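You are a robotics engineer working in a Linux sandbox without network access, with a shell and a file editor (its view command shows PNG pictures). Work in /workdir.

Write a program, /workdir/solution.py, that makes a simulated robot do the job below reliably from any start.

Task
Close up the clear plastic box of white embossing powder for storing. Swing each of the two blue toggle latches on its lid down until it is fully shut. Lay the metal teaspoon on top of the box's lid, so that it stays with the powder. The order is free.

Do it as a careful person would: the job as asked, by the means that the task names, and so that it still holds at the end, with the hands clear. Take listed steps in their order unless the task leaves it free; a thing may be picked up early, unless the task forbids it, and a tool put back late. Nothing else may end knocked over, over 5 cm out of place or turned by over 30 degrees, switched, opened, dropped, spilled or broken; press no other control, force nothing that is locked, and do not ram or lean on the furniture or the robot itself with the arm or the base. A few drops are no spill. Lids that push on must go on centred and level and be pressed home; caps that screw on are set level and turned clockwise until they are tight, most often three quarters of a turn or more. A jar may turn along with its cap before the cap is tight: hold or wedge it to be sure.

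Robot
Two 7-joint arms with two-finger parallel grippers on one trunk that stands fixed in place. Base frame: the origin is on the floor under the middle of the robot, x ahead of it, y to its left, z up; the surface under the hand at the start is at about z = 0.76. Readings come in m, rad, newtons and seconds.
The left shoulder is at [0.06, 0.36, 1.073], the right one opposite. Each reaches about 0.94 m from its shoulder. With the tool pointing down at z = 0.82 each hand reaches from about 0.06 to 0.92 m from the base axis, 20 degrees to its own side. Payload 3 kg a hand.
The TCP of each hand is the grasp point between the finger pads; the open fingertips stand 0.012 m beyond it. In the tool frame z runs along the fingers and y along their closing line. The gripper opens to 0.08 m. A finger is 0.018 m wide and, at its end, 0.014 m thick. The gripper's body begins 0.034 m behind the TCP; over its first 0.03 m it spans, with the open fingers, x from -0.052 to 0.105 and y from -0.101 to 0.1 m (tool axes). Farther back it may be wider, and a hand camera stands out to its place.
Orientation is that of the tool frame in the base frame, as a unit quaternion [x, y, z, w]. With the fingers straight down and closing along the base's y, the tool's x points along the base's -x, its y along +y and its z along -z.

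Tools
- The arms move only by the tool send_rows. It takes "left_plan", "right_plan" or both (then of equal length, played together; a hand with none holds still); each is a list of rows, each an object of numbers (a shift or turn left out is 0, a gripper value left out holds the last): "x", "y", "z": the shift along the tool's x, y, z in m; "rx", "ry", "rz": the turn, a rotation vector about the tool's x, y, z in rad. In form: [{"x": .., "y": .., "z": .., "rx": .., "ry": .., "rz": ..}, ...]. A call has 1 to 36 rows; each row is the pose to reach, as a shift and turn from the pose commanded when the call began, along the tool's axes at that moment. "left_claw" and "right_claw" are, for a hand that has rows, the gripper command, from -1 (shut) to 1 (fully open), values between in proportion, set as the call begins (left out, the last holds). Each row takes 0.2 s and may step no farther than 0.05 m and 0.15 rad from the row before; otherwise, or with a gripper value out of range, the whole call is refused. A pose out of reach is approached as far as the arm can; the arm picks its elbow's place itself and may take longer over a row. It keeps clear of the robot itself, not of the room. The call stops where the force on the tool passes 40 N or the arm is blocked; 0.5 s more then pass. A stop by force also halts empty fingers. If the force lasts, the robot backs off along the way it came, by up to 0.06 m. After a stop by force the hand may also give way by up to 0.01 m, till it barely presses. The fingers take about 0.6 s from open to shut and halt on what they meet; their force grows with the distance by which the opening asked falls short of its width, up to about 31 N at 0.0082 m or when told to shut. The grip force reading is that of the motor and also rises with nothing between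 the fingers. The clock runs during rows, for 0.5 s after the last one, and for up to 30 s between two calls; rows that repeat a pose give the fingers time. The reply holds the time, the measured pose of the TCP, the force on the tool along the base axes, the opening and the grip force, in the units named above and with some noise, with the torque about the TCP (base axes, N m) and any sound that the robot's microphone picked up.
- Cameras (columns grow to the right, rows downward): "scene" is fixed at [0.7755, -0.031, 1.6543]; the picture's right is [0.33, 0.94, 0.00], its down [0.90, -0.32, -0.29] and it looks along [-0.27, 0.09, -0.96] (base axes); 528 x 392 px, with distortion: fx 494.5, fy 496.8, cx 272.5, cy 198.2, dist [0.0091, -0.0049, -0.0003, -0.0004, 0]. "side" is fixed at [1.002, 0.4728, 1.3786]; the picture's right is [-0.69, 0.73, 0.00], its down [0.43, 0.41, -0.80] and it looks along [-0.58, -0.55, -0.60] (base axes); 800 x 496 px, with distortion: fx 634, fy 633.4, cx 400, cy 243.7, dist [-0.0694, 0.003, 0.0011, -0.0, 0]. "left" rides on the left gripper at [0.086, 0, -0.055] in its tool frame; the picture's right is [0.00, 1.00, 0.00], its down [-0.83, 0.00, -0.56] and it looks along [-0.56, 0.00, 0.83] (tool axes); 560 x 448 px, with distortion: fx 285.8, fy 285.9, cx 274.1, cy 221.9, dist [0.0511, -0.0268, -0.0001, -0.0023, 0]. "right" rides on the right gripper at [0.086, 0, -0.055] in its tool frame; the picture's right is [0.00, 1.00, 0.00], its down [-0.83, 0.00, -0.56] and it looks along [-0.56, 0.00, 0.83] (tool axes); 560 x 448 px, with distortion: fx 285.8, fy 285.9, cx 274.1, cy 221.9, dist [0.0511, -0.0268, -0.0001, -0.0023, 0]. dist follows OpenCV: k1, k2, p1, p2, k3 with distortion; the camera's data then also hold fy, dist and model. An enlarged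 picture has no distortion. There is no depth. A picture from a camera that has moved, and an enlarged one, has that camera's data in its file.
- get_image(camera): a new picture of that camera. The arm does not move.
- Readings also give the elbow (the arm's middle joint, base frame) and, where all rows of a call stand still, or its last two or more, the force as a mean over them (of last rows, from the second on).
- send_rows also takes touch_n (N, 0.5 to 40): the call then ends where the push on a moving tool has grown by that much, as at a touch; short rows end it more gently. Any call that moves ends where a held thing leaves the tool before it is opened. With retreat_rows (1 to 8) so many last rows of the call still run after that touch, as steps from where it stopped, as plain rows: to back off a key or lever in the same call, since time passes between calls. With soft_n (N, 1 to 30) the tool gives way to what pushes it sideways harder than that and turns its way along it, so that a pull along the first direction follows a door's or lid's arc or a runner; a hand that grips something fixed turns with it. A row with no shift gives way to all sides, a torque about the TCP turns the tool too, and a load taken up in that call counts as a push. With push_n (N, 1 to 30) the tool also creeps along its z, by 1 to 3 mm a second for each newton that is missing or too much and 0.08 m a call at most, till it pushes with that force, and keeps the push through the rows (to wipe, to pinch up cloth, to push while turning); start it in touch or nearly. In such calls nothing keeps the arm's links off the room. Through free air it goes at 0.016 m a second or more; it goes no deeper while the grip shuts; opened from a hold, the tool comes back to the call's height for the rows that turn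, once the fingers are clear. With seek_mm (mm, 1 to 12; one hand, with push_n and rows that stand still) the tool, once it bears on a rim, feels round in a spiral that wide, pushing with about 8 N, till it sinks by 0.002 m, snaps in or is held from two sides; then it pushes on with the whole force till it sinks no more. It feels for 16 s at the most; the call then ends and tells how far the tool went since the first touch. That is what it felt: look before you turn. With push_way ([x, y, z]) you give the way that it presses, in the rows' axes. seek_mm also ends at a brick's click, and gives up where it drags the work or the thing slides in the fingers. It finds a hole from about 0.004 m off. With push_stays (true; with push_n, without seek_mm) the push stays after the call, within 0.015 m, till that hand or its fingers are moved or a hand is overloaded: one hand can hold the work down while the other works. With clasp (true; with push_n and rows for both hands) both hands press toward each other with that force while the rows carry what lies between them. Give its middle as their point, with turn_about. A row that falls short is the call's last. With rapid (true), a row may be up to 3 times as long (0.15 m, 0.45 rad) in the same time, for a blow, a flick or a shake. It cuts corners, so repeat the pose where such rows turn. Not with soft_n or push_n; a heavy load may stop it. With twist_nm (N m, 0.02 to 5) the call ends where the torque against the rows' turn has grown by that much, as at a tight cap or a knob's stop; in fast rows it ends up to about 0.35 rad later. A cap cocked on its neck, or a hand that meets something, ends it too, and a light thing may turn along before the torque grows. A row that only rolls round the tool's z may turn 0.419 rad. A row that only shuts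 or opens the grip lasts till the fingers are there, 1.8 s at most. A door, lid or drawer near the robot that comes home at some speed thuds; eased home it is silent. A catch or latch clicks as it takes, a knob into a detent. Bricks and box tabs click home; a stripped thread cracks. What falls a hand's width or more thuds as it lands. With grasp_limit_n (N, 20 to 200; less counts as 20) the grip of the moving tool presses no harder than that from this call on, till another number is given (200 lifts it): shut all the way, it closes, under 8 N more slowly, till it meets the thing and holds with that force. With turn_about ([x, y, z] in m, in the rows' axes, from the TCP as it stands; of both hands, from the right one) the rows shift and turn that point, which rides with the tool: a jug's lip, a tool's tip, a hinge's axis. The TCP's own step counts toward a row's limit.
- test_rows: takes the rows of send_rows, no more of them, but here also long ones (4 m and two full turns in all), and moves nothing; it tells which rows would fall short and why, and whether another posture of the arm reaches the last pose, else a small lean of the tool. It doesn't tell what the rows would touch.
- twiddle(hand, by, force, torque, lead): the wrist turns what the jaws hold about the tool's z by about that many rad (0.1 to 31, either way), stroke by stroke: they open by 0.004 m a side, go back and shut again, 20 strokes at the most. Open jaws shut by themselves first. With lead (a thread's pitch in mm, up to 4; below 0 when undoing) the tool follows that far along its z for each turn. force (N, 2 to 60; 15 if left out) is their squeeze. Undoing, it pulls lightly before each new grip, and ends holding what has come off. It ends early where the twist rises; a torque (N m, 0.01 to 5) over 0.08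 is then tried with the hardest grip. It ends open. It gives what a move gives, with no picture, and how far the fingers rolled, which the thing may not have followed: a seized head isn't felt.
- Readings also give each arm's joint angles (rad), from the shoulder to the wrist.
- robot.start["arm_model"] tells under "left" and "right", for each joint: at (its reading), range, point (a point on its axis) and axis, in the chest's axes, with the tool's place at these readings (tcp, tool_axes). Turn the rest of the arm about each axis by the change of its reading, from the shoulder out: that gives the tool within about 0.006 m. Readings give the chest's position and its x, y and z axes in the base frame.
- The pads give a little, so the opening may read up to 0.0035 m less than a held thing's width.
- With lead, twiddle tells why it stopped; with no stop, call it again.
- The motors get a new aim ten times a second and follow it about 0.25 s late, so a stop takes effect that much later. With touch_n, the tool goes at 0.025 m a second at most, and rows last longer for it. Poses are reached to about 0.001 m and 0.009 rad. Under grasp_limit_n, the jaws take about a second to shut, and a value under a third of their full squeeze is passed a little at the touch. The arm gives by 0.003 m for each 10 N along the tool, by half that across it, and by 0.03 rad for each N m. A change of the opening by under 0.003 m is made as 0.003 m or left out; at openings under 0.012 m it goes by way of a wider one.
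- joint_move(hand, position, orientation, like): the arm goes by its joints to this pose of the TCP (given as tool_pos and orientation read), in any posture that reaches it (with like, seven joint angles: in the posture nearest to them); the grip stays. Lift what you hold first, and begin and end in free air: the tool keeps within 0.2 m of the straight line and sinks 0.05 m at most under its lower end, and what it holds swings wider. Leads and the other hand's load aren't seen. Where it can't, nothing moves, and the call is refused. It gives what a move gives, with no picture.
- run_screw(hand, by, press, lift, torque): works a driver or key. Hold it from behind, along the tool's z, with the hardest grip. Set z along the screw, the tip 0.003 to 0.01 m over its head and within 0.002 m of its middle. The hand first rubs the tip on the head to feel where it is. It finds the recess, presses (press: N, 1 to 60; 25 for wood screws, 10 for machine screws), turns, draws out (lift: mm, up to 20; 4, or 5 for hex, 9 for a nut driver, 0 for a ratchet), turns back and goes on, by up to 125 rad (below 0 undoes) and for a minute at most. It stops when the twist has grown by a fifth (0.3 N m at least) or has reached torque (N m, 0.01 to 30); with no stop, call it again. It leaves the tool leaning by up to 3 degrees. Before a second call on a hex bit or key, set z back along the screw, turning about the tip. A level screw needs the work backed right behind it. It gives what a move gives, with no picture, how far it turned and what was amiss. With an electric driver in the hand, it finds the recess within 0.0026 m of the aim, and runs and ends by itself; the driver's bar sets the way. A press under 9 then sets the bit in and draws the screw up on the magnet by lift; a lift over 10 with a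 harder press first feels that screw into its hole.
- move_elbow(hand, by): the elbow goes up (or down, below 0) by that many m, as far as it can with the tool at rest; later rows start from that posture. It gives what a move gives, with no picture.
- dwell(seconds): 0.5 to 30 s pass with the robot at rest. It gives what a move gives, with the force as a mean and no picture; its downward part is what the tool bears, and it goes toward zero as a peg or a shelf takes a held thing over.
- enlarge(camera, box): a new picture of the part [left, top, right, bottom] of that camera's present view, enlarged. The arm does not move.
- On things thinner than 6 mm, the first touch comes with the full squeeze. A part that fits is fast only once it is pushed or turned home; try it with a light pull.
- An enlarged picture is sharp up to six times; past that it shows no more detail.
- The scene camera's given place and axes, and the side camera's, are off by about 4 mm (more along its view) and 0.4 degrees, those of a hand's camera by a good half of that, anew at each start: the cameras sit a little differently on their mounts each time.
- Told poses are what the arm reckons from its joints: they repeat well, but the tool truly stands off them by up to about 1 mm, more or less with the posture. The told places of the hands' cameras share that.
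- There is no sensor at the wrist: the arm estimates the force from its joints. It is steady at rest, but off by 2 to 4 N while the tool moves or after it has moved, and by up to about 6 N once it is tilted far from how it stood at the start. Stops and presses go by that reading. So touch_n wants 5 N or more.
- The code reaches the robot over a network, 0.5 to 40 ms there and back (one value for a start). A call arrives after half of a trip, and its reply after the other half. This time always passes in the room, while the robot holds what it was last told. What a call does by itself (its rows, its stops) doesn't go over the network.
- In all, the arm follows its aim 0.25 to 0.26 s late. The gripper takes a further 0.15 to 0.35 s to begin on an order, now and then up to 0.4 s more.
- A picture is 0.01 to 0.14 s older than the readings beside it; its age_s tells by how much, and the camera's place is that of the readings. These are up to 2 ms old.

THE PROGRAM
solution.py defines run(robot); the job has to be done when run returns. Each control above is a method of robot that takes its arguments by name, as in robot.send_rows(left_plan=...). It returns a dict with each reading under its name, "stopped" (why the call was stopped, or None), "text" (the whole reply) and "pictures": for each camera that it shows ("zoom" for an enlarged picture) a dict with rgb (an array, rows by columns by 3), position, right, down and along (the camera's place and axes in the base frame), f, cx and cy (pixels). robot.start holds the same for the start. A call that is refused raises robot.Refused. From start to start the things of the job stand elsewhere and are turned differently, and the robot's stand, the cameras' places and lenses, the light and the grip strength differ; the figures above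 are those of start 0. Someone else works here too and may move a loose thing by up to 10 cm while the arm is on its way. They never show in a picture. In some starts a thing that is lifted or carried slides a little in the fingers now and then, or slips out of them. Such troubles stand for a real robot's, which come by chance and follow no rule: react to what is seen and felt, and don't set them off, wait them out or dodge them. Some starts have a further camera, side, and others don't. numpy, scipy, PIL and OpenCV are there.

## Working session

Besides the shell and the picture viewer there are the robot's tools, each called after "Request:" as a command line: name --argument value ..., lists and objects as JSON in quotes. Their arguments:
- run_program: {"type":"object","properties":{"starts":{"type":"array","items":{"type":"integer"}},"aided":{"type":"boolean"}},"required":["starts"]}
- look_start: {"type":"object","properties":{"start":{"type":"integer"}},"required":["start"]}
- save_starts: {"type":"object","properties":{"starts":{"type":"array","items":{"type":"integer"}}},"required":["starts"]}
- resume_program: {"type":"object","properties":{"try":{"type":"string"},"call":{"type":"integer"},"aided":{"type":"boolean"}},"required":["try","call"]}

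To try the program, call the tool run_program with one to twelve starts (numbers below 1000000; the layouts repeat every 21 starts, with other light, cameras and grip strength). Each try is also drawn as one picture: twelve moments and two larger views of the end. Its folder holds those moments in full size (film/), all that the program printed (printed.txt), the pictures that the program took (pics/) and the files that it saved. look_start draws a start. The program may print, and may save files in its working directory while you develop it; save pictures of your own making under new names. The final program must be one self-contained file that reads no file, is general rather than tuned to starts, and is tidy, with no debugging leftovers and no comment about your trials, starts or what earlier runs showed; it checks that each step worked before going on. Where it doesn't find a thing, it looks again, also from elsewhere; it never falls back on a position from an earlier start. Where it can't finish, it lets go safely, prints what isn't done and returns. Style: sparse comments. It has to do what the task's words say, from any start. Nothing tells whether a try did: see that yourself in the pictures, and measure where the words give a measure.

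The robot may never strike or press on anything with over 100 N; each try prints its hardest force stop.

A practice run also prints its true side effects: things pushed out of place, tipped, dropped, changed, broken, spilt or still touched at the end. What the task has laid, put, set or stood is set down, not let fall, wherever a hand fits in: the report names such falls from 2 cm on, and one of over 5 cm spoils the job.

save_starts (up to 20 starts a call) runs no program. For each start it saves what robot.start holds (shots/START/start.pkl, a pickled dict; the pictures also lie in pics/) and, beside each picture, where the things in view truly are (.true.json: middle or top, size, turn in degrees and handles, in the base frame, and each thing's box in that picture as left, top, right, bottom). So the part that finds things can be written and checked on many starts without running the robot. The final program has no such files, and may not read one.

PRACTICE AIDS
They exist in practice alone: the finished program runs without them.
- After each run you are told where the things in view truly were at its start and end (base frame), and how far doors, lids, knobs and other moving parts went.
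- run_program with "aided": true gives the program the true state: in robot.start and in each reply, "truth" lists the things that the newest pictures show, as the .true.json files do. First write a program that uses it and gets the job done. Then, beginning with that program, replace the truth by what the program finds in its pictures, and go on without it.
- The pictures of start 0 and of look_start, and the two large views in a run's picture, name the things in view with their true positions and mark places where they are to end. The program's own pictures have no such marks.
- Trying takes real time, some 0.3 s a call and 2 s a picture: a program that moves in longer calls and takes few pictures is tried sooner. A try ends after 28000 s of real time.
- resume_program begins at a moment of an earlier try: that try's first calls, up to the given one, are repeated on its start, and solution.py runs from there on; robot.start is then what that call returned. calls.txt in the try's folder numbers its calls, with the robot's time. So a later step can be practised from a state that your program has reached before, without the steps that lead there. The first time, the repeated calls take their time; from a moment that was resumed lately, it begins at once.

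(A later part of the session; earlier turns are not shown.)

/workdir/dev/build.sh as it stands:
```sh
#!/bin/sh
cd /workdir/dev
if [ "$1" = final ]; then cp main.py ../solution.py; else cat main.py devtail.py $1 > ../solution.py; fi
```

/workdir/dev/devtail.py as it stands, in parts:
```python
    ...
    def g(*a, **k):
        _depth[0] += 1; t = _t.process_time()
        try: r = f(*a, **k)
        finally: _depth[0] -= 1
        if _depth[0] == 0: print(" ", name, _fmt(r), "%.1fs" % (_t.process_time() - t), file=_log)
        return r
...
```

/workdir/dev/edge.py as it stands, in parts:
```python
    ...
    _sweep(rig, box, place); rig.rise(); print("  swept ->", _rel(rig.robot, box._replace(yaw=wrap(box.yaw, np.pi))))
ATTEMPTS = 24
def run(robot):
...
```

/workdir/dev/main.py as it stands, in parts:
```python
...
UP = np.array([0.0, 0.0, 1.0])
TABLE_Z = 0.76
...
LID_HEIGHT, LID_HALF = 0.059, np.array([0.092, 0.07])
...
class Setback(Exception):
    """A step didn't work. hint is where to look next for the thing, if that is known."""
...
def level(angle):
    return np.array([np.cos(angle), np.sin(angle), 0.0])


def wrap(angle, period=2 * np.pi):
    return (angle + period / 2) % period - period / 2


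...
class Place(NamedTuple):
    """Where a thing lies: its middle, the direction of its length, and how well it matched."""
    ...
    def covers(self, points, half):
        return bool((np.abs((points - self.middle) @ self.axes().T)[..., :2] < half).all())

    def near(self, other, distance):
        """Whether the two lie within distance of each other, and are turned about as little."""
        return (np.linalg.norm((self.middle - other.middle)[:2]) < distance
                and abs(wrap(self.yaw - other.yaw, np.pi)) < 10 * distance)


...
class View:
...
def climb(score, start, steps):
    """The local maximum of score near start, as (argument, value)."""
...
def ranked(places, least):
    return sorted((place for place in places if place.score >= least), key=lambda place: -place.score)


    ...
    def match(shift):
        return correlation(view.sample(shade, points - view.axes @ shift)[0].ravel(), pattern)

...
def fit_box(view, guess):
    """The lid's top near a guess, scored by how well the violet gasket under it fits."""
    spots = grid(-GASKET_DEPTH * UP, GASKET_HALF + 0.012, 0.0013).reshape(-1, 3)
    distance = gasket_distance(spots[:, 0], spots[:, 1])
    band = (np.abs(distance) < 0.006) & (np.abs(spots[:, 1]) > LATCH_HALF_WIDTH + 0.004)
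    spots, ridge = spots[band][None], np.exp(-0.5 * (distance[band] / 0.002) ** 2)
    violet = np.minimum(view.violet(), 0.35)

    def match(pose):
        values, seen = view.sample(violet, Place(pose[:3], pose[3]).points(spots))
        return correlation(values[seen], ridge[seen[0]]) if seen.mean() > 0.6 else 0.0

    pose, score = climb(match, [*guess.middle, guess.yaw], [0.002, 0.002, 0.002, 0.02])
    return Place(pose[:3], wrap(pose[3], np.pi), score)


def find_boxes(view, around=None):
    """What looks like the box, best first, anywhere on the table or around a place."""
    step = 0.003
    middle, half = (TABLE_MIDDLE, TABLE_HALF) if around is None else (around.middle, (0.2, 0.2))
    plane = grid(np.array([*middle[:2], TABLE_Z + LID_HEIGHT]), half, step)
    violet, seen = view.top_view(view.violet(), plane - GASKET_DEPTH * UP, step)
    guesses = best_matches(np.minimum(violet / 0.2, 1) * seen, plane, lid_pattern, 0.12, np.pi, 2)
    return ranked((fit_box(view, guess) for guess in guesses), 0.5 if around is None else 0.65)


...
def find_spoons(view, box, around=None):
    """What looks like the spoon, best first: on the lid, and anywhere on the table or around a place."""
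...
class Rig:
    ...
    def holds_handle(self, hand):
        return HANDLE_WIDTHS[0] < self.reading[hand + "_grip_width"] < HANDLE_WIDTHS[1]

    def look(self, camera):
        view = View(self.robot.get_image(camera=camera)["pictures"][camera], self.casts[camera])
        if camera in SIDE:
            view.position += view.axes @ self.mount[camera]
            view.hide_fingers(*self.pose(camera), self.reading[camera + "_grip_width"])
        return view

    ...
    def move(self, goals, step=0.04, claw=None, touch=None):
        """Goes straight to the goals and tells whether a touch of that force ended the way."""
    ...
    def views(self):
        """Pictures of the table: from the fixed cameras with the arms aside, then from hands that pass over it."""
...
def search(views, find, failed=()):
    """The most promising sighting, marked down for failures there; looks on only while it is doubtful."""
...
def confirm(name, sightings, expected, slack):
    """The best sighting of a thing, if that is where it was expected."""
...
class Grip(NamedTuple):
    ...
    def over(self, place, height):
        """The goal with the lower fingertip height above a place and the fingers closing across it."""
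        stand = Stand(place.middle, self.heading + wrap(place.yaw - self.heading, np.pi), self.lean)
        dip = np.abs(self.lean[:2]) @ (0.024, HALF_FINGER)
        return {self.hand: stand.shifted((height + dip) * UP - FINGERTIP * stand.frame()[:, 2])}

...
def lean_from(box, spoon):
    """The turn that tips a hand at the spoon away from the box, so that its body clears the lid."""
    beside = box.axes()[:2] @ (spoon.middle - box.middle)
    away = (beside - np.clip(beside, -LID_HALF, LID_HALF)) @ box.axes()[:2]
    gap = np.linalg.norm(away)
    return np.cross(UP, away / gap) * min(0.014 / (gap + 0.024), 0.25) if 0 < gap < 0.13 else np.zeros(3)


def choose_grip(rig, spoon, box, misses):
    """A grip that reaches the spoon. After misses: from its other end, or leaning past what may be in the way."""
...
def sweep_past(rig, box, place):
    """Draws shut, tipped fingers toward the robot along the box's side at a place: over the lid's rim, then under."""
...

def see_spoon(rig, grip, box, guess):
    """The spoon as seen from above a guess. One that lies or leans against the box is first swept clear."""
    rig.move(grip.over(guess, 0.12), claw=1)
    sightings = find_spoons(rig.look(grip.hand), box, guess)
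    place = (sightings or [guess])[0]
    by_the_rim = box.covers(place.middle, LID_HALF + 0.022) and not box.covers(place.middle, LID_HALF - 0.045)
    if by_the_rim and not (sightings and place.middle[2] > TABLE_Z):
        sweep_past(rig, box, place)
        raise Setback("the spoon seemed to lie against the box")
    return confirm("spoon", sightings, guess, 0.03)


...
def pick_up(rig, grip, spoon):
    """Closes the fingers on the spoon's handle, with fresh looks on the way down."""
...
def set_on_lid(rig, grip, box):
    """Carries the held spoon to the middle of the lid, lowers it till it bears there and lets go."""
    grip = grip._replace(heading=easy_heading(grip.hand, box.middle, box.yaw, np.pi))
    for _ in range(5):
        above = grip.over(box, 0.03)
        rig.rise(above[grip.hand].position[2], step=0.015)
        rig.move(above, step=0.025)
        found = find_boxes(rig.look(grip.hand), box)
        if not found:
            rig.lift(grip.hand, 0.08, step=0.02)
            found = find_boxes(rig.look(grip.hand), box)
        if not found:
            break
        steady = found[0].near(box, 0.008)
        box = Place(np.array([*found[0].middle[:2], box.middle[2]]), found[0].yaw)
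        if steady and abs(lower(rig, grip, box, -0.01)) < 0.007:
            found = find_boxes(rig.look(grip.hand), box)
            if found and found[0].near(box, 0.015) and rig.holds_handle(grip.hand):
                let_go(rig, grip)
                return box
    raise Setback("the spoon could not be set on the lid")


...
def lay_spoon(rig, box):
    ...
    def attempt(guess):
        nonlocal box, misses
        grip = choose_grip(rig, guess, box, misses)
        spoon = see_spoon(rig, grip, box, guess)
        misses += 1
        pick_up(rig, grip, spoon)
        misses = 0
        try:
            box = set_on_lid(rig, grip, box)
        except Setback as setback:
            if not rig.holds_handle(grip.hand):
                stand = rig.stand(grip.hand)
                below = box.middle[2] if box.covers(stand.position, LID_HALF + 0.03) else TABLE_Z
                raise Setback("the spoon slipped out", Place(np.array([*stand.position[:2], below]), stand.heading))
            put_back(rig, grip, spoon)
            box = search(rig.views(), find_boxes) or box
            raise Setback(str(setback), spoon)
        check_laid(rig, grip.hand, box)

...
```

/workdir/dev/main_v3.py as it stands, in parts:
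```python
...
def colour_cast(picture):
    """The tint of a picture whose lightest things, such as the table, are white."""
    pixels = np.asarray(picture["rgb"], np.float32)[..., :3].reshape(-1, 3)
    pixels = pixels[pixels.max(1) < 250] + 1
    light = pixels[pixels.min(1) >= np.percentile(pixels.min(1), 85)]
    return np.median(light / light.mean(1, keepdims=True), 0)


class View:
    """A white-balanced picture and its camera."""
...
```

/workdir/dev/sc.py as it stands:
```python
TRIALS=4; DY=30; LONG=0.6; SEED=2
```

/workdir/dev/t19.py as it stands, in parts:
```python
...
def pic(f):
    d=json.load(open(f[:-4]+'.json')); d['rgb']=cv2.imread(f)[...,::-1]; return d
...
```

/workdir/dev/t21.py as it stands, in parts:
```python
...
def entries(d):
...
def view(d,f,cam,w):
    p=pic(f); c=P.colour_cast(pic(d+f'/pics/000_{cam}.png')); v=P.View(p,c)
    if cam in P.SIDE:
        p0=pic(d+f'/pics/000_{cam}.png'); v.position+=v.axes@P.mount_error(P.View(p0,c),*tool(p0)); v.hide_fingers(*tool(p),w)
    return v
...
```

```bash
cd /workdir/dev; python3 - <<'E'
s=open('main.py').read()
def rep(a,b):
    global s
    assert s.count(a)==1,(s.count(a),a)
    s=s.replace(a,b)
rep('''        """Whether the two lie within distance of each other, and are turned about as little."""
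        return (np.linalg.norm((self.middle - other.middle)[:2]) < distance
                and abs(wrap(self.yaw - other.yaw, np.pi)) < 10 * distance)
''','''        """Whether the two lie on one level within distance of each other, and are turned about as little."""
        apart = self.middle - other.middle
        return (np.linalg.norm(apart[:2]) < distance and abs(apart[2]) < LID_HEIGHT / 2
                and abs(wrap(self.yaw - other.yaw, np.pi)) < 10 * distance)

    def slid_to(self, other):
        """The other place, at this one's height."""
        return other._replace(middle=np.array([*other.middle[:2], self.middle[2]]))
''')
rep('''    return ranked((fit_box(view, guess) for guess in guesses), 0.5 if around is None else 0.65)
''','''    if around is None:
        return ranked((fit_box(view, guess) for guess in guesses), 0.5)
    return ranked((fit_box(view, guess) for guess in guesses + [around]), 0.65)
''')
rep('''    gap = np.linalg.norm(away)
    return np.cross(UP, away / gap) * min(0.014 / (gap + 0.024), 0.25) if 0 < gap < 0.13 else np.zeros(3)
''','''    gap = np.linalg.norm(away)
    if spoon.middle[2] > TABLE_Z or not 0 < gap < 0.13:
        return np.zeros(3)
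    return np.cross(UP, away / gap) * min(0.014 / (gap + 0.024), 0.25)
''')
rep('''def see_spoon(rig, grip, box, guess):
    """The spoon as seen from above a guess. One that lies or leans against the box is first swept clear."""
    rig.move(grip.over(guess, 0.12), claw=1)
    sightings = find_spoons(rig.look(grip.hand), box, guess)
    place = (sightings or [guess])[0]
    by_the_rim = box.covers(place.middle, LID_HALF + 0.022) and not box.covers(place.middle, LID_HALF - 0.045)
    if by_the_rim and not (sightings and place.middle[2] > TABLE_Z):
        sweep_past(rig, box, place)
        raise Setback("the spoon seemed to lie against the box")
    return confirm("spoon", sightings, guess, 0.03)
''','''def clear_from_rim(rig, box, place):
    """Sweeps a spoon that may lie or lean against the box into the open; it then has to be found anew."""
    if box.covers(place.middle, LID_HALF + 0.022) and not box.covers(place.middle, LID_HALF - 0.045):
        sweep_past(rig, box, place)
        raise Setback("the spoon seemed to lie against the box")


def see_spoon(rig, grip, box, guess):
    rig.move(grip.over(guess, 0.12), claw=1)
    sightings = find_spoons(rig.look(grip.hand), box, guess)
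    if not sightings:
        clear_from_rim(rig, box, guess)
    return confirm("spoon", sightings, guess, 0.03)
''')
rep('''        box = Place(np.array([*found[0].middle[:2], box.middle[2]]), found[0].yaw)
''','''        box = box.slid_to(found[0])
''')
rep('''        misses += 1
        pick_up(rig, grip, spoon)
        misses = 0
        try:
            box = set_on_lid(rig, grip, box)
        except Setback as setback:
            if not rig.holds_handle(grip.hand):
                stand = rig.stand(grip.hand)
''','''        misses += 1
        if misses % 2 == 0 and spoon.middle[2] == TABLE_Z:
            clear_from_rim(rig, box, spoon)
        pick_up(rig, grip, spoon)
        try:
            box = set_on_lid(rig, grip, box)
        except Setback as setback:
            if not rig.holds_handle(grip.hand):
                misses, stand = 0, rig.stand(grip.hand)
''')
rep('''            box = search(rig.views(), find_boxes) or box
''','''            box = box.slid_to(search(rig.views(), find_boxes) or box)
''')
open('main.py','w').write(s)
E
cat t19.py | head -30
cat > t30.py <<'E'
from t21 import *
def job(d):
    out=[]
    E=entries(d)
    boxes=[re.match(r'  find_boxes \((\S+) (\S+) (\S+) (\S+) s(\S+)\)',l) for f,c,w,l in E]
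    good=[(i,m) for i,m in enumerate(boxes) if m]
    for i,m in good:
        f,cam,w,l=E[i]
        if w>0.01 or cam not in P.SIDE: continue
        # reference: the last open-handed sighting before
        ref=[mm for j,mm in good if j<i and E[j][2]>0.07][-1]
        x,y,z,a,s=map(float,ref.groups()); g=P.Place(np.array([x,y,z]),np.radians(a))
        r=P.find_boxes(view(d,f,cam,w),g)
        old=np.array(list(map(float,m.groups())))
        out.append((f[8:],round(1000*np.linalg.norm(old[:2]-g.middle[:2]),1),old[4],round(1000*np.linalg.norm(r[0].middle[:2]-g.middle[:2]),1) if r else None,round(r[0].score,2) if r else None))
    return out
if __name__=='__main__':
    with Pool(2) as p: R=sum(p.map(job,['../runs/025_start41']+sorted(glob.glob('../runs/018_*'))),[])
    for r in R:
        if r[1]>4 or r[3] is None or r[3]>4: print(*r)
    print(len(R))
E
python3 t30.py
```

```text
import sys,glob,json; sys.path.insert(0,'/workdir/dev')
import numpy as np, cv2, main as P
from multiprocessing import Pool
def pic(f):
    d=json.load(open(f[:-4]+'.json')); d['rgb']=cv2.imread(f)[...,::-1]; return d
def job(d):
    out=[]; fs=sorted(glob.glob(d+'/pics/*.png'))
    for f in fs:
        p=pic(f); v=P.View(p)
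        if 'scene' not in f and 'side' not in f and p['position'][2]<0.97: continue
        b=P.find_boxes(v)
        if not b or b[0].score<0.8: continue
        s=[x.score for x in P.spoons_on(v,b[0].middle,(0.1,0.1),3) if b[0].covers(x.middle,P.LID_HALF)]
        out.append((f[8:],f==fs[-1] and '103' not in d,round(max(s+[0]),2)))
    return out
if __name__=='__main__':
    with Pool(2) as p: R=sum(p.map(job,sorted(glob.glob('../runs/01[01]_*'))),[])
    print([r[2] for r in R if r[1]])
    print(sorted([(r[2],r[0]) for r in R if not r[1]])[::-1][:12], len(R))
025_start41/pics/107_left.png 5.6 0.81 0.8 0.95
025_start41/pics/109_left.png 28.8 0.84 1.0 0.95
025_start41/pics/118_left.png 18.0 0.88 1.0 0.94
025_start41/pics/126_left.png 19.5 0.87 0.8 0.94
025_start41/pics/153_left.png 7.3 0.95 7.7 0.95
025_start41/pics/158_left.png 24.4 0.88 20.3 0.9
025_start41/pics/161_left.png 7.4 0.95 24.2 0.81
025_start41/pics/166_left.png 26.1 0.88 21.2 0.9
025_start41/pics/169_left.png 7.3 0.95 24.3 0.81
025_start41/pics/173_left.png 25.9 0.87 21.4 0.9
025_start41/pics/176_left.png 7.3 0.95 16.4 0.81
025_start41/pics/181_left.png 7.5 0.93 9.5 0.93
025_start41/pics/376_left.png 7.6 0.91 3.2 0.95
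025_start41/pics/420_left.png 11.3 0.87 0.4 0.92
018_start123/pics/051_right.png 2.7 0.95 4.3 0.95
018_start125/pics/036_right.png 4.2 0.94 4.9 0.94
018_start125/pics/042_right.png 7.7 0.89 3.7 0.92
018_start126/pics/070_right.png 3.0 0.95 4.2 0.95
018_start126/pics/075_right.png 2.8 0.92 4.1 0.92
018_start127/pics/148_left.png 6.9 0.87 0.3 0.94
018_start128/pics/042_left.png 7.4 0.87 0.6 0.94
018_start129/pics/066_right.png 4.2 0.95 5.0 0.95
018_start129/pics/071_right.png 10.6 0.85 4.8 0.93
018_start132/pics/058_left.png 11.8 0.89 0.2 0.94
018_start133/pics/036_right.png 3.9 0.95 4.9 0.95
018_start133/pics/041_right.png 3.5 0.93 4.6 0.93
018_start134/pics/037_right.png 4.9 0.95 4.2 0.95
018_start134/pics/042_right.png 4.9 0.93 4.1 0.94
45
```

```bash
cd /workdir/dev; python3 - <<'E'
s=open('main.py').read()
def rep(a,b):
    global s
    assert s.count(a)==1,(s.count(a),a)
    s=s.replace(a,b)
rep('''    pose, score = climb(match, [*guess.middle, guess.yaw], [0.002, 0.002, 0.002, 0.02])
''','''    steps = (0.002, 0.002, 0.002, 0.02)
    pose, _ = climb(match, [*guess.middle, guess.yaw], steps)
    # Only the corners pin the lid lengthwise, so that way is scanned for a better fit.
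    slid = (pose + [*shift * level(pose[3]), 0] for shift in np.linspace(-0.045, 0.045, 61))
    pose, score = climb(match, max(slid, key=match), steps)
''')
rep('''    if around is None:
        return ranked((fit_box(view, guess) for guess in guesses), 0.5)
    return ranked((fit_box(view, guess) for guess in guesses + [around]), 0.65)
''','''    return ranked((fit_box(view, guess) for guess in guesses), 0.5 if around is None else 0.65)
''')
open('main.py','w').write(s)
E
cat > t30.py <<'E'
from t21 import *
def job(d):
    out=[]
    E=entries(d)
    boxes=[re.match(r'  find_boxes \((\S+) (\S+) (\S+) (\S+) s(\S+)\)',l) for f,c,w,l in E]
    good=[(i,m) for i,m in enumerate(boxes) if m]
    rng=np.random.default_rng(0)
    for i,m in good:
        f,cam,w,l=E[i]
        if w>0.01 or cam not in P.SIDE: continue
        ref=[mm for j,mm in good if j<i and E[j][2]>0.07 and E[j][1]==cam][-1]
        x,y,z,a,s=map(float,ref.groups()); g=P.Place(np.array([x,y,z]),np.radians(a))
        v=view(d,f,cam,w); res=[]
        for k in range(6):
            r=P.find_boxes(v,g._replace(middle=g.middle+np.array([*rng.normal(size=2)*0.004,0])))
            res.append((round(1000*np.linalg.norm(r[0].middle[:2]-g.middle[:2]),1),round(r[0].score,2)) if r else (999,0))
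        old=np.array(list(map(float,m.groups())))
        out.append((f[8:],round(1000*np.linalg.norm(old[:2]-g.middle[:2]),1),old[4],max(res),min(res)))
    return out
if __name__=='__main__':
    with Pool(2) as p: R=sum(p.map(job,['../runs/025_start41']+sorted(glob.glob('../runs/018_*'))+sorted(glob.glob('../runs/014_*'))),[])
    for r in R:
        if r[1]>5 or r[3][0]>3: print(*r)
    print(len(R))
E
python3 t30.py | sed 's/np.float64//g'
```

```text
multiprocessing.pool.RemoteTraceback: 
"""
Traceback (most recent call last):
  File "/workdir/dev/t30.py", line 11, in job
    ref=[mm for j,mm in good if j<i and E[j][2]>0.07 and E[j][1]==cam][-1]
        ~~~~~~~~~~~~~~~~~~~~~~~~~~~~~~~~~~~~~~~~~~~~~~~~~~~~~~~~~~~~~~^^^^
IndexError: list index out of range
"""

The above exception was the direct cause of the following exception:

Traceback (most recent call last):
  File "/workdir/dev/t30.py", line 21, in <module>
    with Pool(2) as p: R=sum(p.map(job,['../runs/025_start41']+sorted(glob.glob('../runs/018_*'))+sorted(glob.glob('../runs/014_*'))),[])
                             ~~~~~^^^^^^^^^^^^^^^^^^^^^^^^^^^^^^^^^^^^^^^^^^^^^^^^^^^^^^^^^^^^^^^^^^^^^^^^^^^^^^^^^^^^^^^^^^^^^^^^^^^
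IndexError: list index out of range
```

```bash
cd /workdir/dev; python3 - <<'E'
s=open('t30.py').read()
s=s.replace("ref=[mm for j,mm in good if j<i and E[j][2]>0.07 and E[j][1]==cam][-1]","refs=[mm for j,mm in good if j<i and E[j][2]>0.07 and E[j][1]==cam]\n        if not refs: continue\n        ref=refs[-1]")
s=s.replace("+sorted(glob.glob('../runs/014_*'))","")
open('t30.py','w').write(s)
E
python3 t30.py | sed 's/np.float64//g'
```

```text
025_start41/pics/372_left.png 3.2 0.95 ((3.7), (0.95)) ((3.6), (0.95))
025_start41/pics/376_left.png 7.6 0.91 ((7.2), (0.95)) ((3.5), (0.95))
025_start41/pics/420_left.png 11.3 0.87 ((3.1), (0.93)) ((2.9), (0.93))
018_start123/pics/051_right.png 2.7 0.95 ((4.3), (0.95)) ((4.2), (0.95))
018_start123/pics/056_right.png 1.7 0.93 ((3.1), (0.93)) ((3.1), (0.93))
018_start124/pics/036_right.png 2.4 0.95 ((3.6), (0.95)) ((3.6), (0.95))
018_start124/pics/042_right.png 2.3 0.92 ((3.4), (0.92)) ((3.4), (0.92))
018_start125/pics/036_right.png 4.2 0.94 ((5.0), (0.94)) ((4.9), (0.94))
018_start125/pics/042_right.png 7.7 0.89 ((11.1), (0.92)) ((7.4), (0.92))
018_start126/pics/070_right.png 3.0 0.95 ((4.2), (0.95)) ((4.2), (0.95))
018_start126/pics/075_right.png 2.8 0.92 ((4.1), (0.92)) ((4.1), (0.92))
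018_start129/pics/066_right.png 4.2 0.95 ((5.0), (0.95)) ((5.0), (0.95))
018_start129/pics/071_right.png 10.6 0.85 ((4.9), (0.93)) ((4.7), (0.93))
018_start133/pics/036_right.png 3.9 0.95 ((4.9), (0.95)) ((4.9), (0.95))
018_start133/pics/041_right.png 3.5 0.93 ((4.7), (0.93)) ((4.6), (0.93))
018_start134/pics/037_right.png 4.9 0.95 ((4.2), (0.95)) ((4.2), (0.95))
018_start134/pics/042_right.png 4.9 0.93 ((4.2), (0.94)) ((4.1), (0.94))
20
```

```bash
cd /workdir/dev; cat > t31.py <<'E'
from t21 import *
import main_v3 as O, time
def job(d):
    out=[]
    for cam in ('scene','side','left','right'):
        f=d+f'/pics/000_{cam}.png'
        if not glob.glob(f): continue
        p=pic(f); c=P.colour_cast(p)
        a=O.find_boxes(O.View(p,c)); b=P.find_boxes(P.View(p,c))
        out.append((f[8:],[round(x.score,2) for x in a],[round(x.score,2) for x in b],round(1000*np.linalg.norm(a[0].middle-b[0].middle),1) if a and b else None))
    for f,cam,w,l in entries(d):
        m=re.match(r'  find_boxes \((\S+) (\S+) (\S+) (\S+) s(\S+)\)',l)
        if not m or w<0.07: continue
        x,y,z,a,s=map(float,m.groups()); g=P.Place(np.array([x,y,z]),np.radians(a))
        r=P.find_boxes(view(d,f,cam,w),g)
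        out.append((f[8:],[s],[round(x.score,2) for x in r],round(1000*np.linalg.norm(r[0].middle-g.middle),1) if r else None))
    return out
if __name__=='__main__':
    with Pool(2) as p: R=sum(p.map(job,sorted(glob.glob('../runs/018_*'))),[])
    for r in R:
        if (r[3] is None and (r[1] or r[2])) or (r[3] or 0)>0.7: print(*r)
    print(len(R))
E
python3 t31.py | sed 's/np.float64//g'
```

```text
018_start123/pics/004_right.png [0.92] [(0.94)] 5.1
018_start123/pics/008_right.png [0.9] [(0.85)] 3.8
018_start123/pics/017_right.png [0.9] [(0.95)] 4.2
018_start123/pics/061_right.png [0.95] [(0.95)] 1.5
018_start124/pics/004_right.png [0.93] [(0.94)] 3.9
018_start124/pics/008_right.png [0.88] [(0.86)] 4.0
018_start124/pics/017_right.png [0.91] [(0.95)] 3.8
018_start124/pics/046_right.png [0.95] [(0.95)] 1.3
018_start125/pics/004_right.png [0.94] [(0.95)] 6.0
018_start125/pics/008_right.png [0.91] [(0.84)] 5.9
018_start125/pics/017_right.png [0.93] [(0.95)] 5.5
018_start125/pics/046_right.png [0.95] [(0.95)] 1.4
018_start126/pics/004_right.png [0.94] [(0.94)] 4.9
018_start126/pics/008_right.png [0.91] [(0.85)] 5.2
018_start126/pics/017_right.png [0.93] [(0.95)] 5.3
018_start126/pics/079_right.png [0.96] [(0.96)] 1.8
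018_start127/pics/004_right.png [0.89] [(0.93)] 6.0
018_start127/pics/008_right.png [0.9] [(0.83)] 6.7
018_start127/pics/017_right.png [0.92] [(0.93)] 5.7
018_start128/pics/004_right.png [0.94] [(0.94)] 5.5
018_start128/pics/008_right.png [0.89] [(0.84)] 5.5
018_start128/pics/017_right.png [0.92] [(0.94)] 5.3
018_start129/pics/004_right.png [0.92] [(0.93)] 6.0
018_start129/pics/008_right.png [0.91] [(0.85)] 6.4
018_start129/pics/017_right.png [0.93] [(0.95)] 5.7
018_start129/pics/076_right.png [0.95] [(0.95)] 1.6
018_start130/pics/004_right.png [0.9] [(0.95)] 5.9
018_start130/pics/008_right.png [0.9] [(0.87)] 5.8
018_start130/pics/017_right.png [0.92] [(0.95)] 5.8
018_start131/pics/004_right.png [0.94] [(0.93)] 5.1
018_start131/pics/008_right.png [0.89] [(0.85)] 5.7
018_start131/pics/017_right.png [0.94] [(0.95)] 5.1
018_start131/pics/046_left.png [0.94] [(0.94)] 1.5
018_start132/pics/004_right.png [0.94] [(0.94)] 8.1
018_start132/pics/008_right.png [0.89] [(0.85)] 7.3
018_start132/pics/017_right.png [0.92] [(0.95)] 8.0
018_start133/pics/000_left.png [] [(0.65)] None
018_start133/pics/004_right.png [0.92] [(0.94)] 6.3
018_start133/pics/008_right.png [0.91] [(0.86)] 5.8
018_start133/pics/017_right.png [0.92] [(0.95)] 5.2
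018_start133/pics/045_right.png [0.95] [(0.95)] 1.0
018_start134/pics/000_scene.png [(0.96)] [(0.96)] 1.0
018_start134/pics/000_right.png [] [(0.71)] None
018_start134/pics/004_right.png [0.91] [(0.95)] 5.7
018_start134/pics/008_right.png [0.88] [(0.88)] 5.9
018_start134/pics/017_right.png [0.91] [(0.95)] 5.6
96
```

```bash
cd /workdir/dev; cat > t31.py <<'E'
from t21 import *
import main_v3 as O, time
f3=lambda r:[(round(float(x.middle[0]),3),round(float(x.middle[1]),3),round(float(x.middle[2]),3),round(float(x.score),2)) for x in r]
def job(d):
    out=[]
    for cam in ('scene','side','left','right'):
        f=d+f'/pics/000_{cam}.png'
        if not glob.glob(f): continue
        p=pic(f); c=P.colour_cast(p)
        a=O.find_boxes(O.View(p,c)); b=P.find_boxes(P.View(p,c))
        if cam=='scene': true=a[0]
        out.append((f[8:],f3(a),f3(b),round(1000*np.linalg.norm(a[0].middle-b[0].middle),1) if a and b else None,f3([true])))
    for f,cam,w,l in entries(d):
        if 'find_boxes' not in l and 'look right' not in l or w<0.07: continue
        v=view(d,f,cam,w); a=O.find_boxes(v,true); b=P.find_boxes(v,true)
        out.append((f[8:],f3(a),f3(b),round(1000*np.linalg.norm(a[0].middle-b[0].middle),1) if a and b else None,''))
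    return out
if __name__=='__main__':
    with Pool(2) as p: R=sum(p.map(job,sorted(glob.glob('../runs/018_*')+glob.glob('../runs/014_*'))),[])
    for r in R:
        if (r[3] is None and (r[1] or r[2])) or (r[3] or 0)>0.5: print(*r)
    print(len(R))
E
python3 t31.py | sed 's/np.float64//g'
```

```text
014_start2/pics/000_left.png [] [(0.693, -0.046, 0.804, 0.7)] None [(0.686, -0.033, 0.82, 0.95)]
014_start2/pics/000_right.png [(0.676, -0.035, 0.825, 0.7)] [(0.655, 0.007, 0.825, 0.76)] 46.3 [(0.686, -0.033, 0.82, 0.95)]
018_start133/pics/000_left.png [] [(0.681, 0.02, 0.815, 0.65)] None [(0.681, 0.015, 0.82, 0.93)]
018_start134/pics/000_scene.png [(0.682, -0.036, 0.819, 0.96)] [(0.683, -0.035, 0.818, 0.96)] 1.0 [(0.682, -0.036, 0.819, 0.96)]
018_start134/pics/000_right.png [] [(0.683, -0.035, 0.816, 0.71)] None [(0.682, -0.036, 0.819, 0.96)]
144
```

```bash
cd /workdir/dev; sed -i 's/^ATTEMPTS = 24$//' edge.py; ./build.sh "sc.py edge.py"; python3 -c "import ast;ast.parse(open('/workdir/solution.py').read())"
```

```text
(no output)
```

Request:
run_program --starts '[3,18,41]' --aided true

```text
start 3: the program ran to its end; ended at 1444 s after 869 calls; force stops 0; side effects: teaspoon was let fall 5 cm into its place; picture: runs/026_start3/film.png
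truly, at the start (base frame, m): right powder box latch middle [0.724, -0.069, 0.821], turned to 100.0 degrees (shut 0.0, open 100.0); left powder box latch middle [0.637, 0.103, 0.821], turned to 100.0 degrees (shut 0.0, open 100.0); teaspoon middle [0.297, 0.21, 0.767], turned 137.0 degrees; powder box lid middle [0.681, 0.017, 0.815], turned -63.0 degrees; large clear stamp middle [0.595, -0.205, 0.769], turned -82.0 degrees; heat tool switch middle [0.678, -0.277, 0.792], turned to -0.0 degrees (shut 0.0, open -22.0); heat tool middle [0.712, -0.3, 0.792], turned 10.0 degrees; powder tray middle [0.665, 0.27, 0.77], turned -4.0 degrees; anti-static powder brush middle [0.742, -0.131, 0.778], turned 13.0 degrees; craft mat middle [0.75, -0.15, 0.761], turned -90.0 degrees; wire stand middle [0.777, -0.289, 0.773], turned to -0.0 degrees (shut 0.0, open 62.0); cross-lock tweezers middle [0.757, -0.391, 0.77], turned -6.0 degrees; brush cap middle [0.748, -0.077, 0.774], turned 13.0 degrees; tweezer arm middle [0.739, -0.397, 0.768], turned to -0.0 degrees (shut 0.0, open 4.0); scrap paper middle [0.675, 0.42, 0.76], its own corners [[0.598, 0.468, 0.76], [0.604, 0.364, 0.76], [0.752, 0.371, 0.76], [0.746, 0.476, 0.76]], 100% lying open; embossing powder box middle [0.681, 0.017, 0.789], turned -63.0 degrees
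truly, at the end (base frame, m): right powder box latch middle [0.741, -0.06, 0.811], turned to -0.0 degrees (shut 0.0, open 100.0); left powder box latch middle [0.654, 0.104, 0.811], turned to -0.0 degrees (shut 0.0, open 100.0); teaspoon middle [0.608, 0.106, 0.806], turned -55.0 degrees; powder box lid middle [0.697, 0.022, 0.815], turned -62.0 degrees; piece of twine middle [0.541, 0.518, 0.761]; scrap paper middle [0.675, 0.42, 0.76], its own corners [[0.598, 0.468, 0.76], [0.604, 0.364, 0.76], [0.752, 0.371, 0.76], [0.746, 0.476, 0.76]], 100% lying open; dust cloth middle [0.665, 0.595, 0.761], its own corners [[0.592, 0.68, 0.761], [0.579, 0.523, 0.764], [0.735, 0.509, 0.764], [0.749, 0.667, 0.762]], 100% lying open; heat tool switch middle [0.678, -0.277, 0.792], turned to -0.0 degrees (shut 0.0, open -22.0); heat tool middle [0.712, -0.3, 0.792], turned 10.0 degrees; tweezer arm middle [0.739, -0.397, 0.768], turned to -0.0 degrees (shut 0.0, open 4.0); cross-lock tweezers middle [0.757, -0.391, 0.77], turned -6.0 degrees; powder tray middle [0.665, 0.27, 0.77], turned -4.0 degrees; gel pen middle [0.603, -0.725, 0.764], turned -92.0 degrees; heat tool cord middle [0.768, -0.554, 0.768]; large clear stamp middle [0.595, -0.205, 0.769], turned -82.0 degrees; gift box lid middle [0.81, 0.61, 0.794], turned -82.0 degrees
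truly, parts that move: right powder box latch turns from 0 (shut) to 100 (open) degrees: 100 at the start, -0 to 100 on the way, -0 at the end; left powder box latch turns from 0 (shut) to 100 (open) degrees: 100 at the start, -0 to 100 on the way, -0 at the end; heat tool switch turns from 0 (shut) to -22 (open) degrees: -0 at the start, -0 to -0 on the way, -0 at the end; wire stand turns from 0 (shut) to 62 (open) degrees: -0 at the start, -0 to -0 on the way, -0 at the end; tweezer arm turns from 0 (shut) to 4 (open) degrees: -0 at the start, -0 to -0 on the way, -0 at the end
.806 yaw 8 tilt 33 box [17.  5.]
Setback: the spoon slipped out.
  swept -> [-0.112 -0.024] z0.806 yaw 8 tilt 33 box [17.  5.]
Setback: the spoon seemed to lie against the box.
  swept -> [-0.112 -0.024] z0.806 yaw 8 tilt 33 box [17.  5.]
Setback: the spoon seemed to lie against the box.
  swept -> [-0.112 -0.024] z0.806 yaw 8 tilt 33 box [17.  5.]
Setback: the spoon seemed to lie against the box.
  swept -> [-0.112 -0.024] z0.806 yaw 8 tilt 33 box [17.  5.]
Setback: the spoon seemed to lie against the box.
  swept -> [-0.112 -0.024] z0.806 yaw 8 tilt 33 box [17.  5.]
Setback: the spoon seemed to lie against the box.
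  swept -> [-0.112 -0.024] z0.806 yaw 8 tilt 33 box [17.  5.]
Setback: the spoon seemed to lie against the box.
  swept -> [-0.112 -0.024] z0.806 yaw 8 tilt 33 box [17.  5.]
Setback: the spoon seemed to lie against the box.
  swept -> [-0.112 -0.024] z0.806 yaw 8 tilt 33 box [17.  5.]
Setback: the spoon seemed to lie against the box.
  swept -> [-0.112 -0.024] z0.806 yaw 8 tilt 33 box [17.  5.]
Setback: the spoon seemed to lie against the box.
  swept -> [-0.112 -0.024] z0.806 yaw 8 tilt 33 box [17.  5.]
Setback: the spoon seemed to lie against the box.
  swept -> [-0.112 -0.024] z0.806 yaw 8 tilt 33 box [17.  5.]
Setback: the spoon seemed to lie against the box.
  swept -> [-0.112 -0.024] z0.806 yaw 8 tilt 33 box [17.  5.]
Setback: the spoon seemed to lie against the box.
Setback: the spoon is not in sight.
  swept -> [-0.112 -0.024] z0.806 yaw 8 tilt 33 box [17.  5.]
Setback: the spoon seemed to lie against the box.
  swept -> [-0.112 -0.024] z0.806 yaw 8 tilt 33 box [17.  5.]
Setback: the spoon seemed to lie against the box.
  swept -> [-0.112 -0.024] z0.806 yaw 8 tilt 33 box [17.  5.]
Setback: the spoon seemed to lie against the box.
  swept -> [-0.112 -0.024] z0.806 yaw 8 tilt 33 box [17.  5.]
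Setback: the spoon seemed to lie against the box.
Setback: the spoon is not in sight.
  swept -> [-0.112 -0.024] z0.806 yaw 8 tilt 33 box [17.  5.]
Setback: the spoon seemed to lie against the box.
Setback: the spoon is not in sight.
  swept -> [-0.112 -0.024] z0.806 yaw 8 tilt 33 box [17.  5.]
Setback: the spoon seemed to lie against the box.
  swept -> [-0.112 -0.024] z0.806 yaw 8 tilt 33 box [17.  5.]
Setback: the spoon seemed to lie against the box.
  swept -> [-0.112 -0.024] z0.806 yaw 8 tilt 33 box [17.  5.]
Setback: the spoon seemed to lie against the box.
  -> FAILED 24 attempts failed 881s [-0.112 -0.024] z0.806 yaw 8 tilt 33 box [17.  5.]

start 18: the program ran to its end; ended at 648 s after 394 calls; force stops 0; side effects: none; picture: runs/026_start18/film.png
truly, at the start (base frame, m): right powder box latch middle [0.774, -0.119, 0.821], turned to 100.0 degrees (shut 0.0, open 100.0); left powder box latch middle [0.687, 0.054, 0.821], turned to 100.0 degrees (shut 0.0, open 100.0); teaspoon middle [0.436, -0.228, 0.767], turned 47.0 degrees; powder box lid middle [0.731, -0.033, 0.815], turned -63.0 degrees; large clear stamp middle [0.645, -0.255, 0.769], turned -82.0 degrees; heat tool switch middle [0.728, -0.327, 0.792], turned to -0.0 degrees (shut 0.0, open -22.0); heat tool middle [0.762, -0.35, 0.792], turned 10.0 degrees; cross-lock tweezers middle [0.807, -0.44, 0.77], turned -6.0 degrees; tweezer arm middle [0.789, -0.447, 0.768], turned to -0.0 degrees (shut 0.0, open 4.0); powder tray middle [0.715, 0.22, 0.77], turned -4.0 degrees; wire stand middle [0.827, -0.339, 0.773], turned to -0.0 degrees (shut 0.0, open 62.0); anti-static powder brush middle [0.792, -0.181, 0.778], turned 13.0 degrees; craft mat middle [0.8, -0.2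, 0.761], turned -90.0 degrees; embossing powder box middle [0.731, -0.033, 0.789], turned -63.0 degrees; scrap paper middle [0.725, 0.37, 0.76], its own corners [[0.648, 0.419, 0.76], [0.654, 0.314, 0.76], [0.802, 0.321, 0.76], [0.796, 0.426, 0.76]], 100% lying open; brush cap middle [0.798, -0.127, 0.774], turned 13.0 degrees
truly, at the end (base frame, m): right powder box latch middle [0.773, -0.116, 0.811], turned to -0.0 degrees (shut 0.0, open 100.0); left powder box latch middle [0.692, 0.051, 0.811], turned to -0.0 degrees (shut 0.0, open 100.0); teaspoon middle [0.734, -0.035, 0.826], turned 116.0 degrees; powder box lid middle [0.733, -0.033, 0.815], turned -64.0 degrees; piece of twine middle [0.59, 0.468, 0.761]; dust cloth middle [0.715, 0.545, 0.761], its own corners [[0.642, 0.63, 0.761], [0.629, 0.473, 0.764], [0.785, 0.46, 0.764], [0.799, 0.617, 0.762]], 100% lying open; heat tool switch middle [0.728, -0.328, 0.792], turned to -0.0 degrees (shut 0.0, open -22.0); scrap paper middle [0.725, 0.37, 0.76], its own corners [[0.648, 0.419, 0.76], [0.654, 0.314, 0.76], [0.802, 0.321, 0.76], [0.796, 0.426, 0.76]], 100% lying open; heat tool middle [0.762, -0.35, 0.792], turned 10.0 degrees; large clear stamp middle [0.645, -0.256, 0.769], turned -82.0 degrees; tweezer arm middle [0.789, -0.448, 0.768], turned to -0.0 degrees (shut 0.0, open 4.0); cross-lock tweezers middle [0.807, -0.441, 0.77], turned -6.0 degrees; powder tray middle [0.715, 0.22, 0.77], turned -4.0 degrees; gel pen middle [0.654, -0.774, 0.764], turned -92.0 degrees; heat tool cord middle [0.818, -0.604, 0.768]; gift box lid middle [0.86, 0.56, 0.794], turned -82.0 degrees
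truly, parts that move: right powder box latch turns from 0 (shut) to 100 (open) degrees: 100 at the start, -0 to 100 on the way, -0 at the end; left powder box latch turns from 0 (shut) to 100 (open) degrees: 100 at the start, -0 to 100 on the way, -0 at the end; heat tool switch turns from 0 (shut) to -22 (open) degrees: -0 at the start, -0 to -0 on the way, -0 at the end; tweezer arm turns from 0 (shut) to 4 (open) degrees: -0 at the start, -0 to -0 on the way, -0 at the end; wire stand turns from 0 (shut) to 62 (open) degrees: -0 at the start, -0 to -0 on the way, -0 at the end
Setback: the spoon is not where it was.
Setback: the spoon is not where it was.
drop [-0.095 -0.036] 29 -> [-0.127  0.015] z0.770 yaw 86 tilt 18 box [-1. -0.]
Setback: the spoon slipped out.
Setback: the spoon is not where it was.
  -> OK 89s [-0.004 -0.001] z0.826 yaw 0 tilt 18 box [-1. -0.]
drop [-0.007 -0.089] -17 -> [-0.021 -0.082] z0.771 yaw 12 tilt 176 box [-1. -0.]
Setback: the spoon slipped out.
Setback: the spoon is not where it was.
Setback: the fingers did not get down beside the spoon.
  swept -> [-0.198 -0.055] z0.771 yaw -1 tilt 176 box [1. 1.]
Setback: the spoon seemed to lie against the box.
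  -> OK 132s [0.008 0.002] z0.827 yaw -1 tilt 176 box [1. 1.]
drop [-0.097 -0.049] -15 -> [-0.111 -0.057] z0.805 yaw 22 tilt 34 box [1. 1.]
Setback: the spoon slipped out.
  swept -> [-0.111 -0.057] z0.805 yaw 22 tilt 34 box [1. 1.]
Setback: the spoon seemed to lie against the box.
Setback: the spoon is not where it was.
Setback: the fingers did not get down beside the spoon.
  swept -> [-0.11 -0.06] z0.805 yaw 24 tilt 35 box [1. 1.]
Setback: the spoon seemed to lie against the box.
  swept -> [-0.185 -0.085] z0.769 yaw 45 tilt 18 box [1. 1.]
Setback: the spoon seemed to lie against the box.
  -> OK 242s [0.004 0.002] z0.826 yaw 1 tilt 18 box [ 1. -0.]
drop [-0.11  -0.037] -29 -> [-0.104 -0.039] z0.805 yaw -29 tilt 35 box [ 1. -0.]
Setback: the spoon slipped out.
Setback: the spoon is not where it was.
  swept -> [-0.104 -0.039] z0.805 yaw -29 tilt 35 box [ 1. -0.]
Setback: the spoon seemed to lie against the box.
  swept -> [-0.146  0.007] z0.769 yaw 86 tilt 18 box [ 1. -0.]
Setback: the spoon seemed to lie against the box.
  -> OK 169s [0.003 0.002] z0.826 yaw -1 tilt 18 box [ 2. -0.]

start 41: the program ran to its end; ended at 814 s after 543 calls; force stops 0; side effects: none; picture: runs/026_start41/film.png
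truly, at the start (base frame, m): right powder box latch middle [0.774, -0.069, 0.821], turned to 100.0 degrees (shut 0.0, open 100.0); left powder box latch middle [0.687, 0.104, 0.821], turned to 100.0 degrees (shut 0.0, open 100.0); teaspoon middle [0.434, -0.086, 0.767], turned 43.0 degrees; powder box lid middle [0.731, 0.017, 0.815], turned -63.0 degrees; large clear stamp middle [0.645, -0.205, 0.769], turned -82.0 degrees; heat tool switch middle [0.728, -0.277, 0.792], turned to -0.0 degrees (shut 0.0, open -22.0); heat tool middle [0.762, -0.3, 0.792], turned 10.0 degrees; powder tray middle [0.715, 0.27, 0.77], turned -4.0 degrees; anti-static powder brush middle [0.792, -0.131, 0.778], turned 13.0 degrees; craft mat middle [0.8, -0.15, 0.761], turned -90.0 degrees; wire stand middle [0.827, -0.289, 0.773], turned to -0.0 degrees (shut 0.0, open 62.0); scrap paper middle [0.725, 0.42, 0.76], its own corners [[0.648, 0.469, 0.76], [0.654, 0.364, 0.76], [0.802, 0.371, 0.76], [0.796, 0.476, 0.76]], 100% lying open; cross-lock tweezers middle [0.807, -0.39, 0.77], turned -6.0 degrees; brush cap middle [0.798, -0.077, 0.774], turned 13.0 degrees; tweezer arm middle [0.789, -0.397, 0.768], turned to -0.0 degrees (shut 0.0, open 4.0); embossing powder box middle [0.731, 0.017, 0.789], turned -63.0 degrees
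truly, at the end (base frame, m): right powder box latch middle [0.78, -0.071, 0.811], turned to -0.0 degrees (shut 0.0, open 100.0); left powder box latch middle [0.7, 0.097, 0.811], turned to -0.0 degrees (shut 0.0, open 100.0); teaspoon middle [0.74, 0.015, 0.826], turned 110.0 degrees; powder box lid middle [0.74, 0.013, 0.815], turned -65.0 degrees; piece of twine middle [0.59, 0.518, 0.761]; scrap paper middle [0.725, 0.42, 0.76], its own corners [[0.648, 0.469, 0.76], [0.654, 0.364, 0.76], [0.802, 0.371, 0.76], [0.796, 0.476, 0.76]], 100% lying open; dust cloth middle [0.715, 0.595, 0.761], its own corners [[0.642, 0.68, 0.761], [0.629, 0.523, 0.764], [0.785, 0.51, 0.764], [0.799, 0.667, 0.762]], 100% lying open; heat tool switch middle [0.728, -0.277, 0.792], turned to -0.0 degrees (shut 0.0, open -22.0); heat tool middle [0.762, -0.299, 0.792], turned 10.0 degrees; gel pen middle [0.654, -0.724, 0.764], turned -92.0 degrees; tweezer arm middle [0.789, -0.397, 0.768], turned to -0.0 degrees (shut 0.0, open 4.0); powder tray middle [0.715, 0.27, 0.77], turned -4.0 degrees; cross-lock tweezers middle [0.807, -0.39, 0.77], turned -6.0 degrees; large clear stamp middle [0.645, -0.205, 0.769], turned -82.0 degrees; heat tool cord middle [0.818, -0.554, 0.768]; gift box lid middle [0.86, 0.61, 0.794], turned -82.0 degrees
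truly, parts that move: right powder box latch turns from 0 (shut) to 100 (open) degrees: 100 at the start, 0 to 100 on the way, -0 at the end; left powder box latch turns from 0 (shut) to 100 (open) degrees: 100 at the start, -0 to 100 on the way, -0 at the end; heat tool switch turns from 0 (shut) to -22 (open) degrees: -0 at the start, -0 to -0 on the way, -0 at the end; wire stand turns from 0 (shut) to 62 (open) degrees: -0 at the start, -0 to -0 on the way, -0 at the end; tweezer arm turns from 0 (shut) to 4 (open) degrees: -0 at the start, -0 to -0 on the way, -0 at the end
Setback: the spoon is not where it was.
Setback: the spoon is not where it was.
Setback: the spoon slipped out.
Setback: the spoon is not where it was.
drop [-0.061 -0.082] 27 -> [-0.05  -0.092] z0.770 yaw 11 tilt 18 box [-0. -0.]
Setback: the spoon slipped out.
Setback: the spoon is not where it was.
Setback: the fingers did not get down beside the spoon.
Setback: the fingers did not get down beside the spoon.
Setback: the fingers did not get down beside the spoon.
Setback: the fingers did not get down beside the spoon.
Setback: the fingers did not get down beside the spoon.
Setback: the fingers did not get down beside the spoon.
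Setback: the spoon is not where it was.
Setback: the fingers did not get down beside the spoon.
Setback: the fingers did not get down beside the spoon.
Setback: the fingers did not get down beside the spoon.
Setback: the spoon is not where it was.
Setback: the fingers did not get down beside the spoon.
Setback: the fingers did not get down beside the spoon.
  swept -> [-0.051 -0.096] z0.770 yaw 11 tilt 0 box [ 3. -2.]
Setback: the spoon seemed to lie against the box.
Setback: the spoon is out of reach.
Setback: the spoon is out of reach.
  -> OK 432s [0.001 0.003] z0.826 yaw 2 tilt 18 box [ 2. -3.]
drop [-0.101 -0.043] -9 -> [-0.083 -0.074] z0.770 yaw -40 tilt 0 box [ 2. -3.]
Setback: the spoon slipped out.
Setback: the spoon is not where it was.
Setback: the fingers did not get down beside the spoon.
  swept -> [-0.144 -0.1  ] z0.769 yaw -55 tilt 13 box [ 3. -3.]
Setback: the spoon seemed to lie against the box.
Setback: the spoon slipped out.
Setback: the spoon slipped out.
Setback: the spoon is not where it was.
  -> OK 157s [0.001 0.   ] z0.826 yaw -0 tilt 13 box [ 3. -3.]
drop [-0.043 -0.087] 16 -> [-0.029 -0.083] z0.770 yaw 3 tilt 13 box [ 3. -3.]
Setback: the spoon slipped out.
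Setback: the spoon is not where it was.
Setback: the fingers did not get down beside the spoon.
  swept -> [-0.056 -0.093] z0.770 yaw 7 tilt 13 box [ 3. -2.]
Setback: the spoon seemed to lie against the box.
Setback: the spoon slipped out.
Setback: the spoon is not where it was.
  -> OK 147s [0.002 0.004] z0.826 yaw -0 tilt 13 box [ 4. -2.]
drop [-0.109 -0.024] 19 -> [-0.116  0.022] z0.770 yaw 64 tilt 13 box [ 4. -2.]
Setback: the spoon slipped out.
Setback: the spoon is not where it was.
Setback: the fingers did not get down beside the spoon.
  -> OK 63s [0.006 0.007] z0.826 yaw -6 tilt 13 box [ 9. -4.]
```

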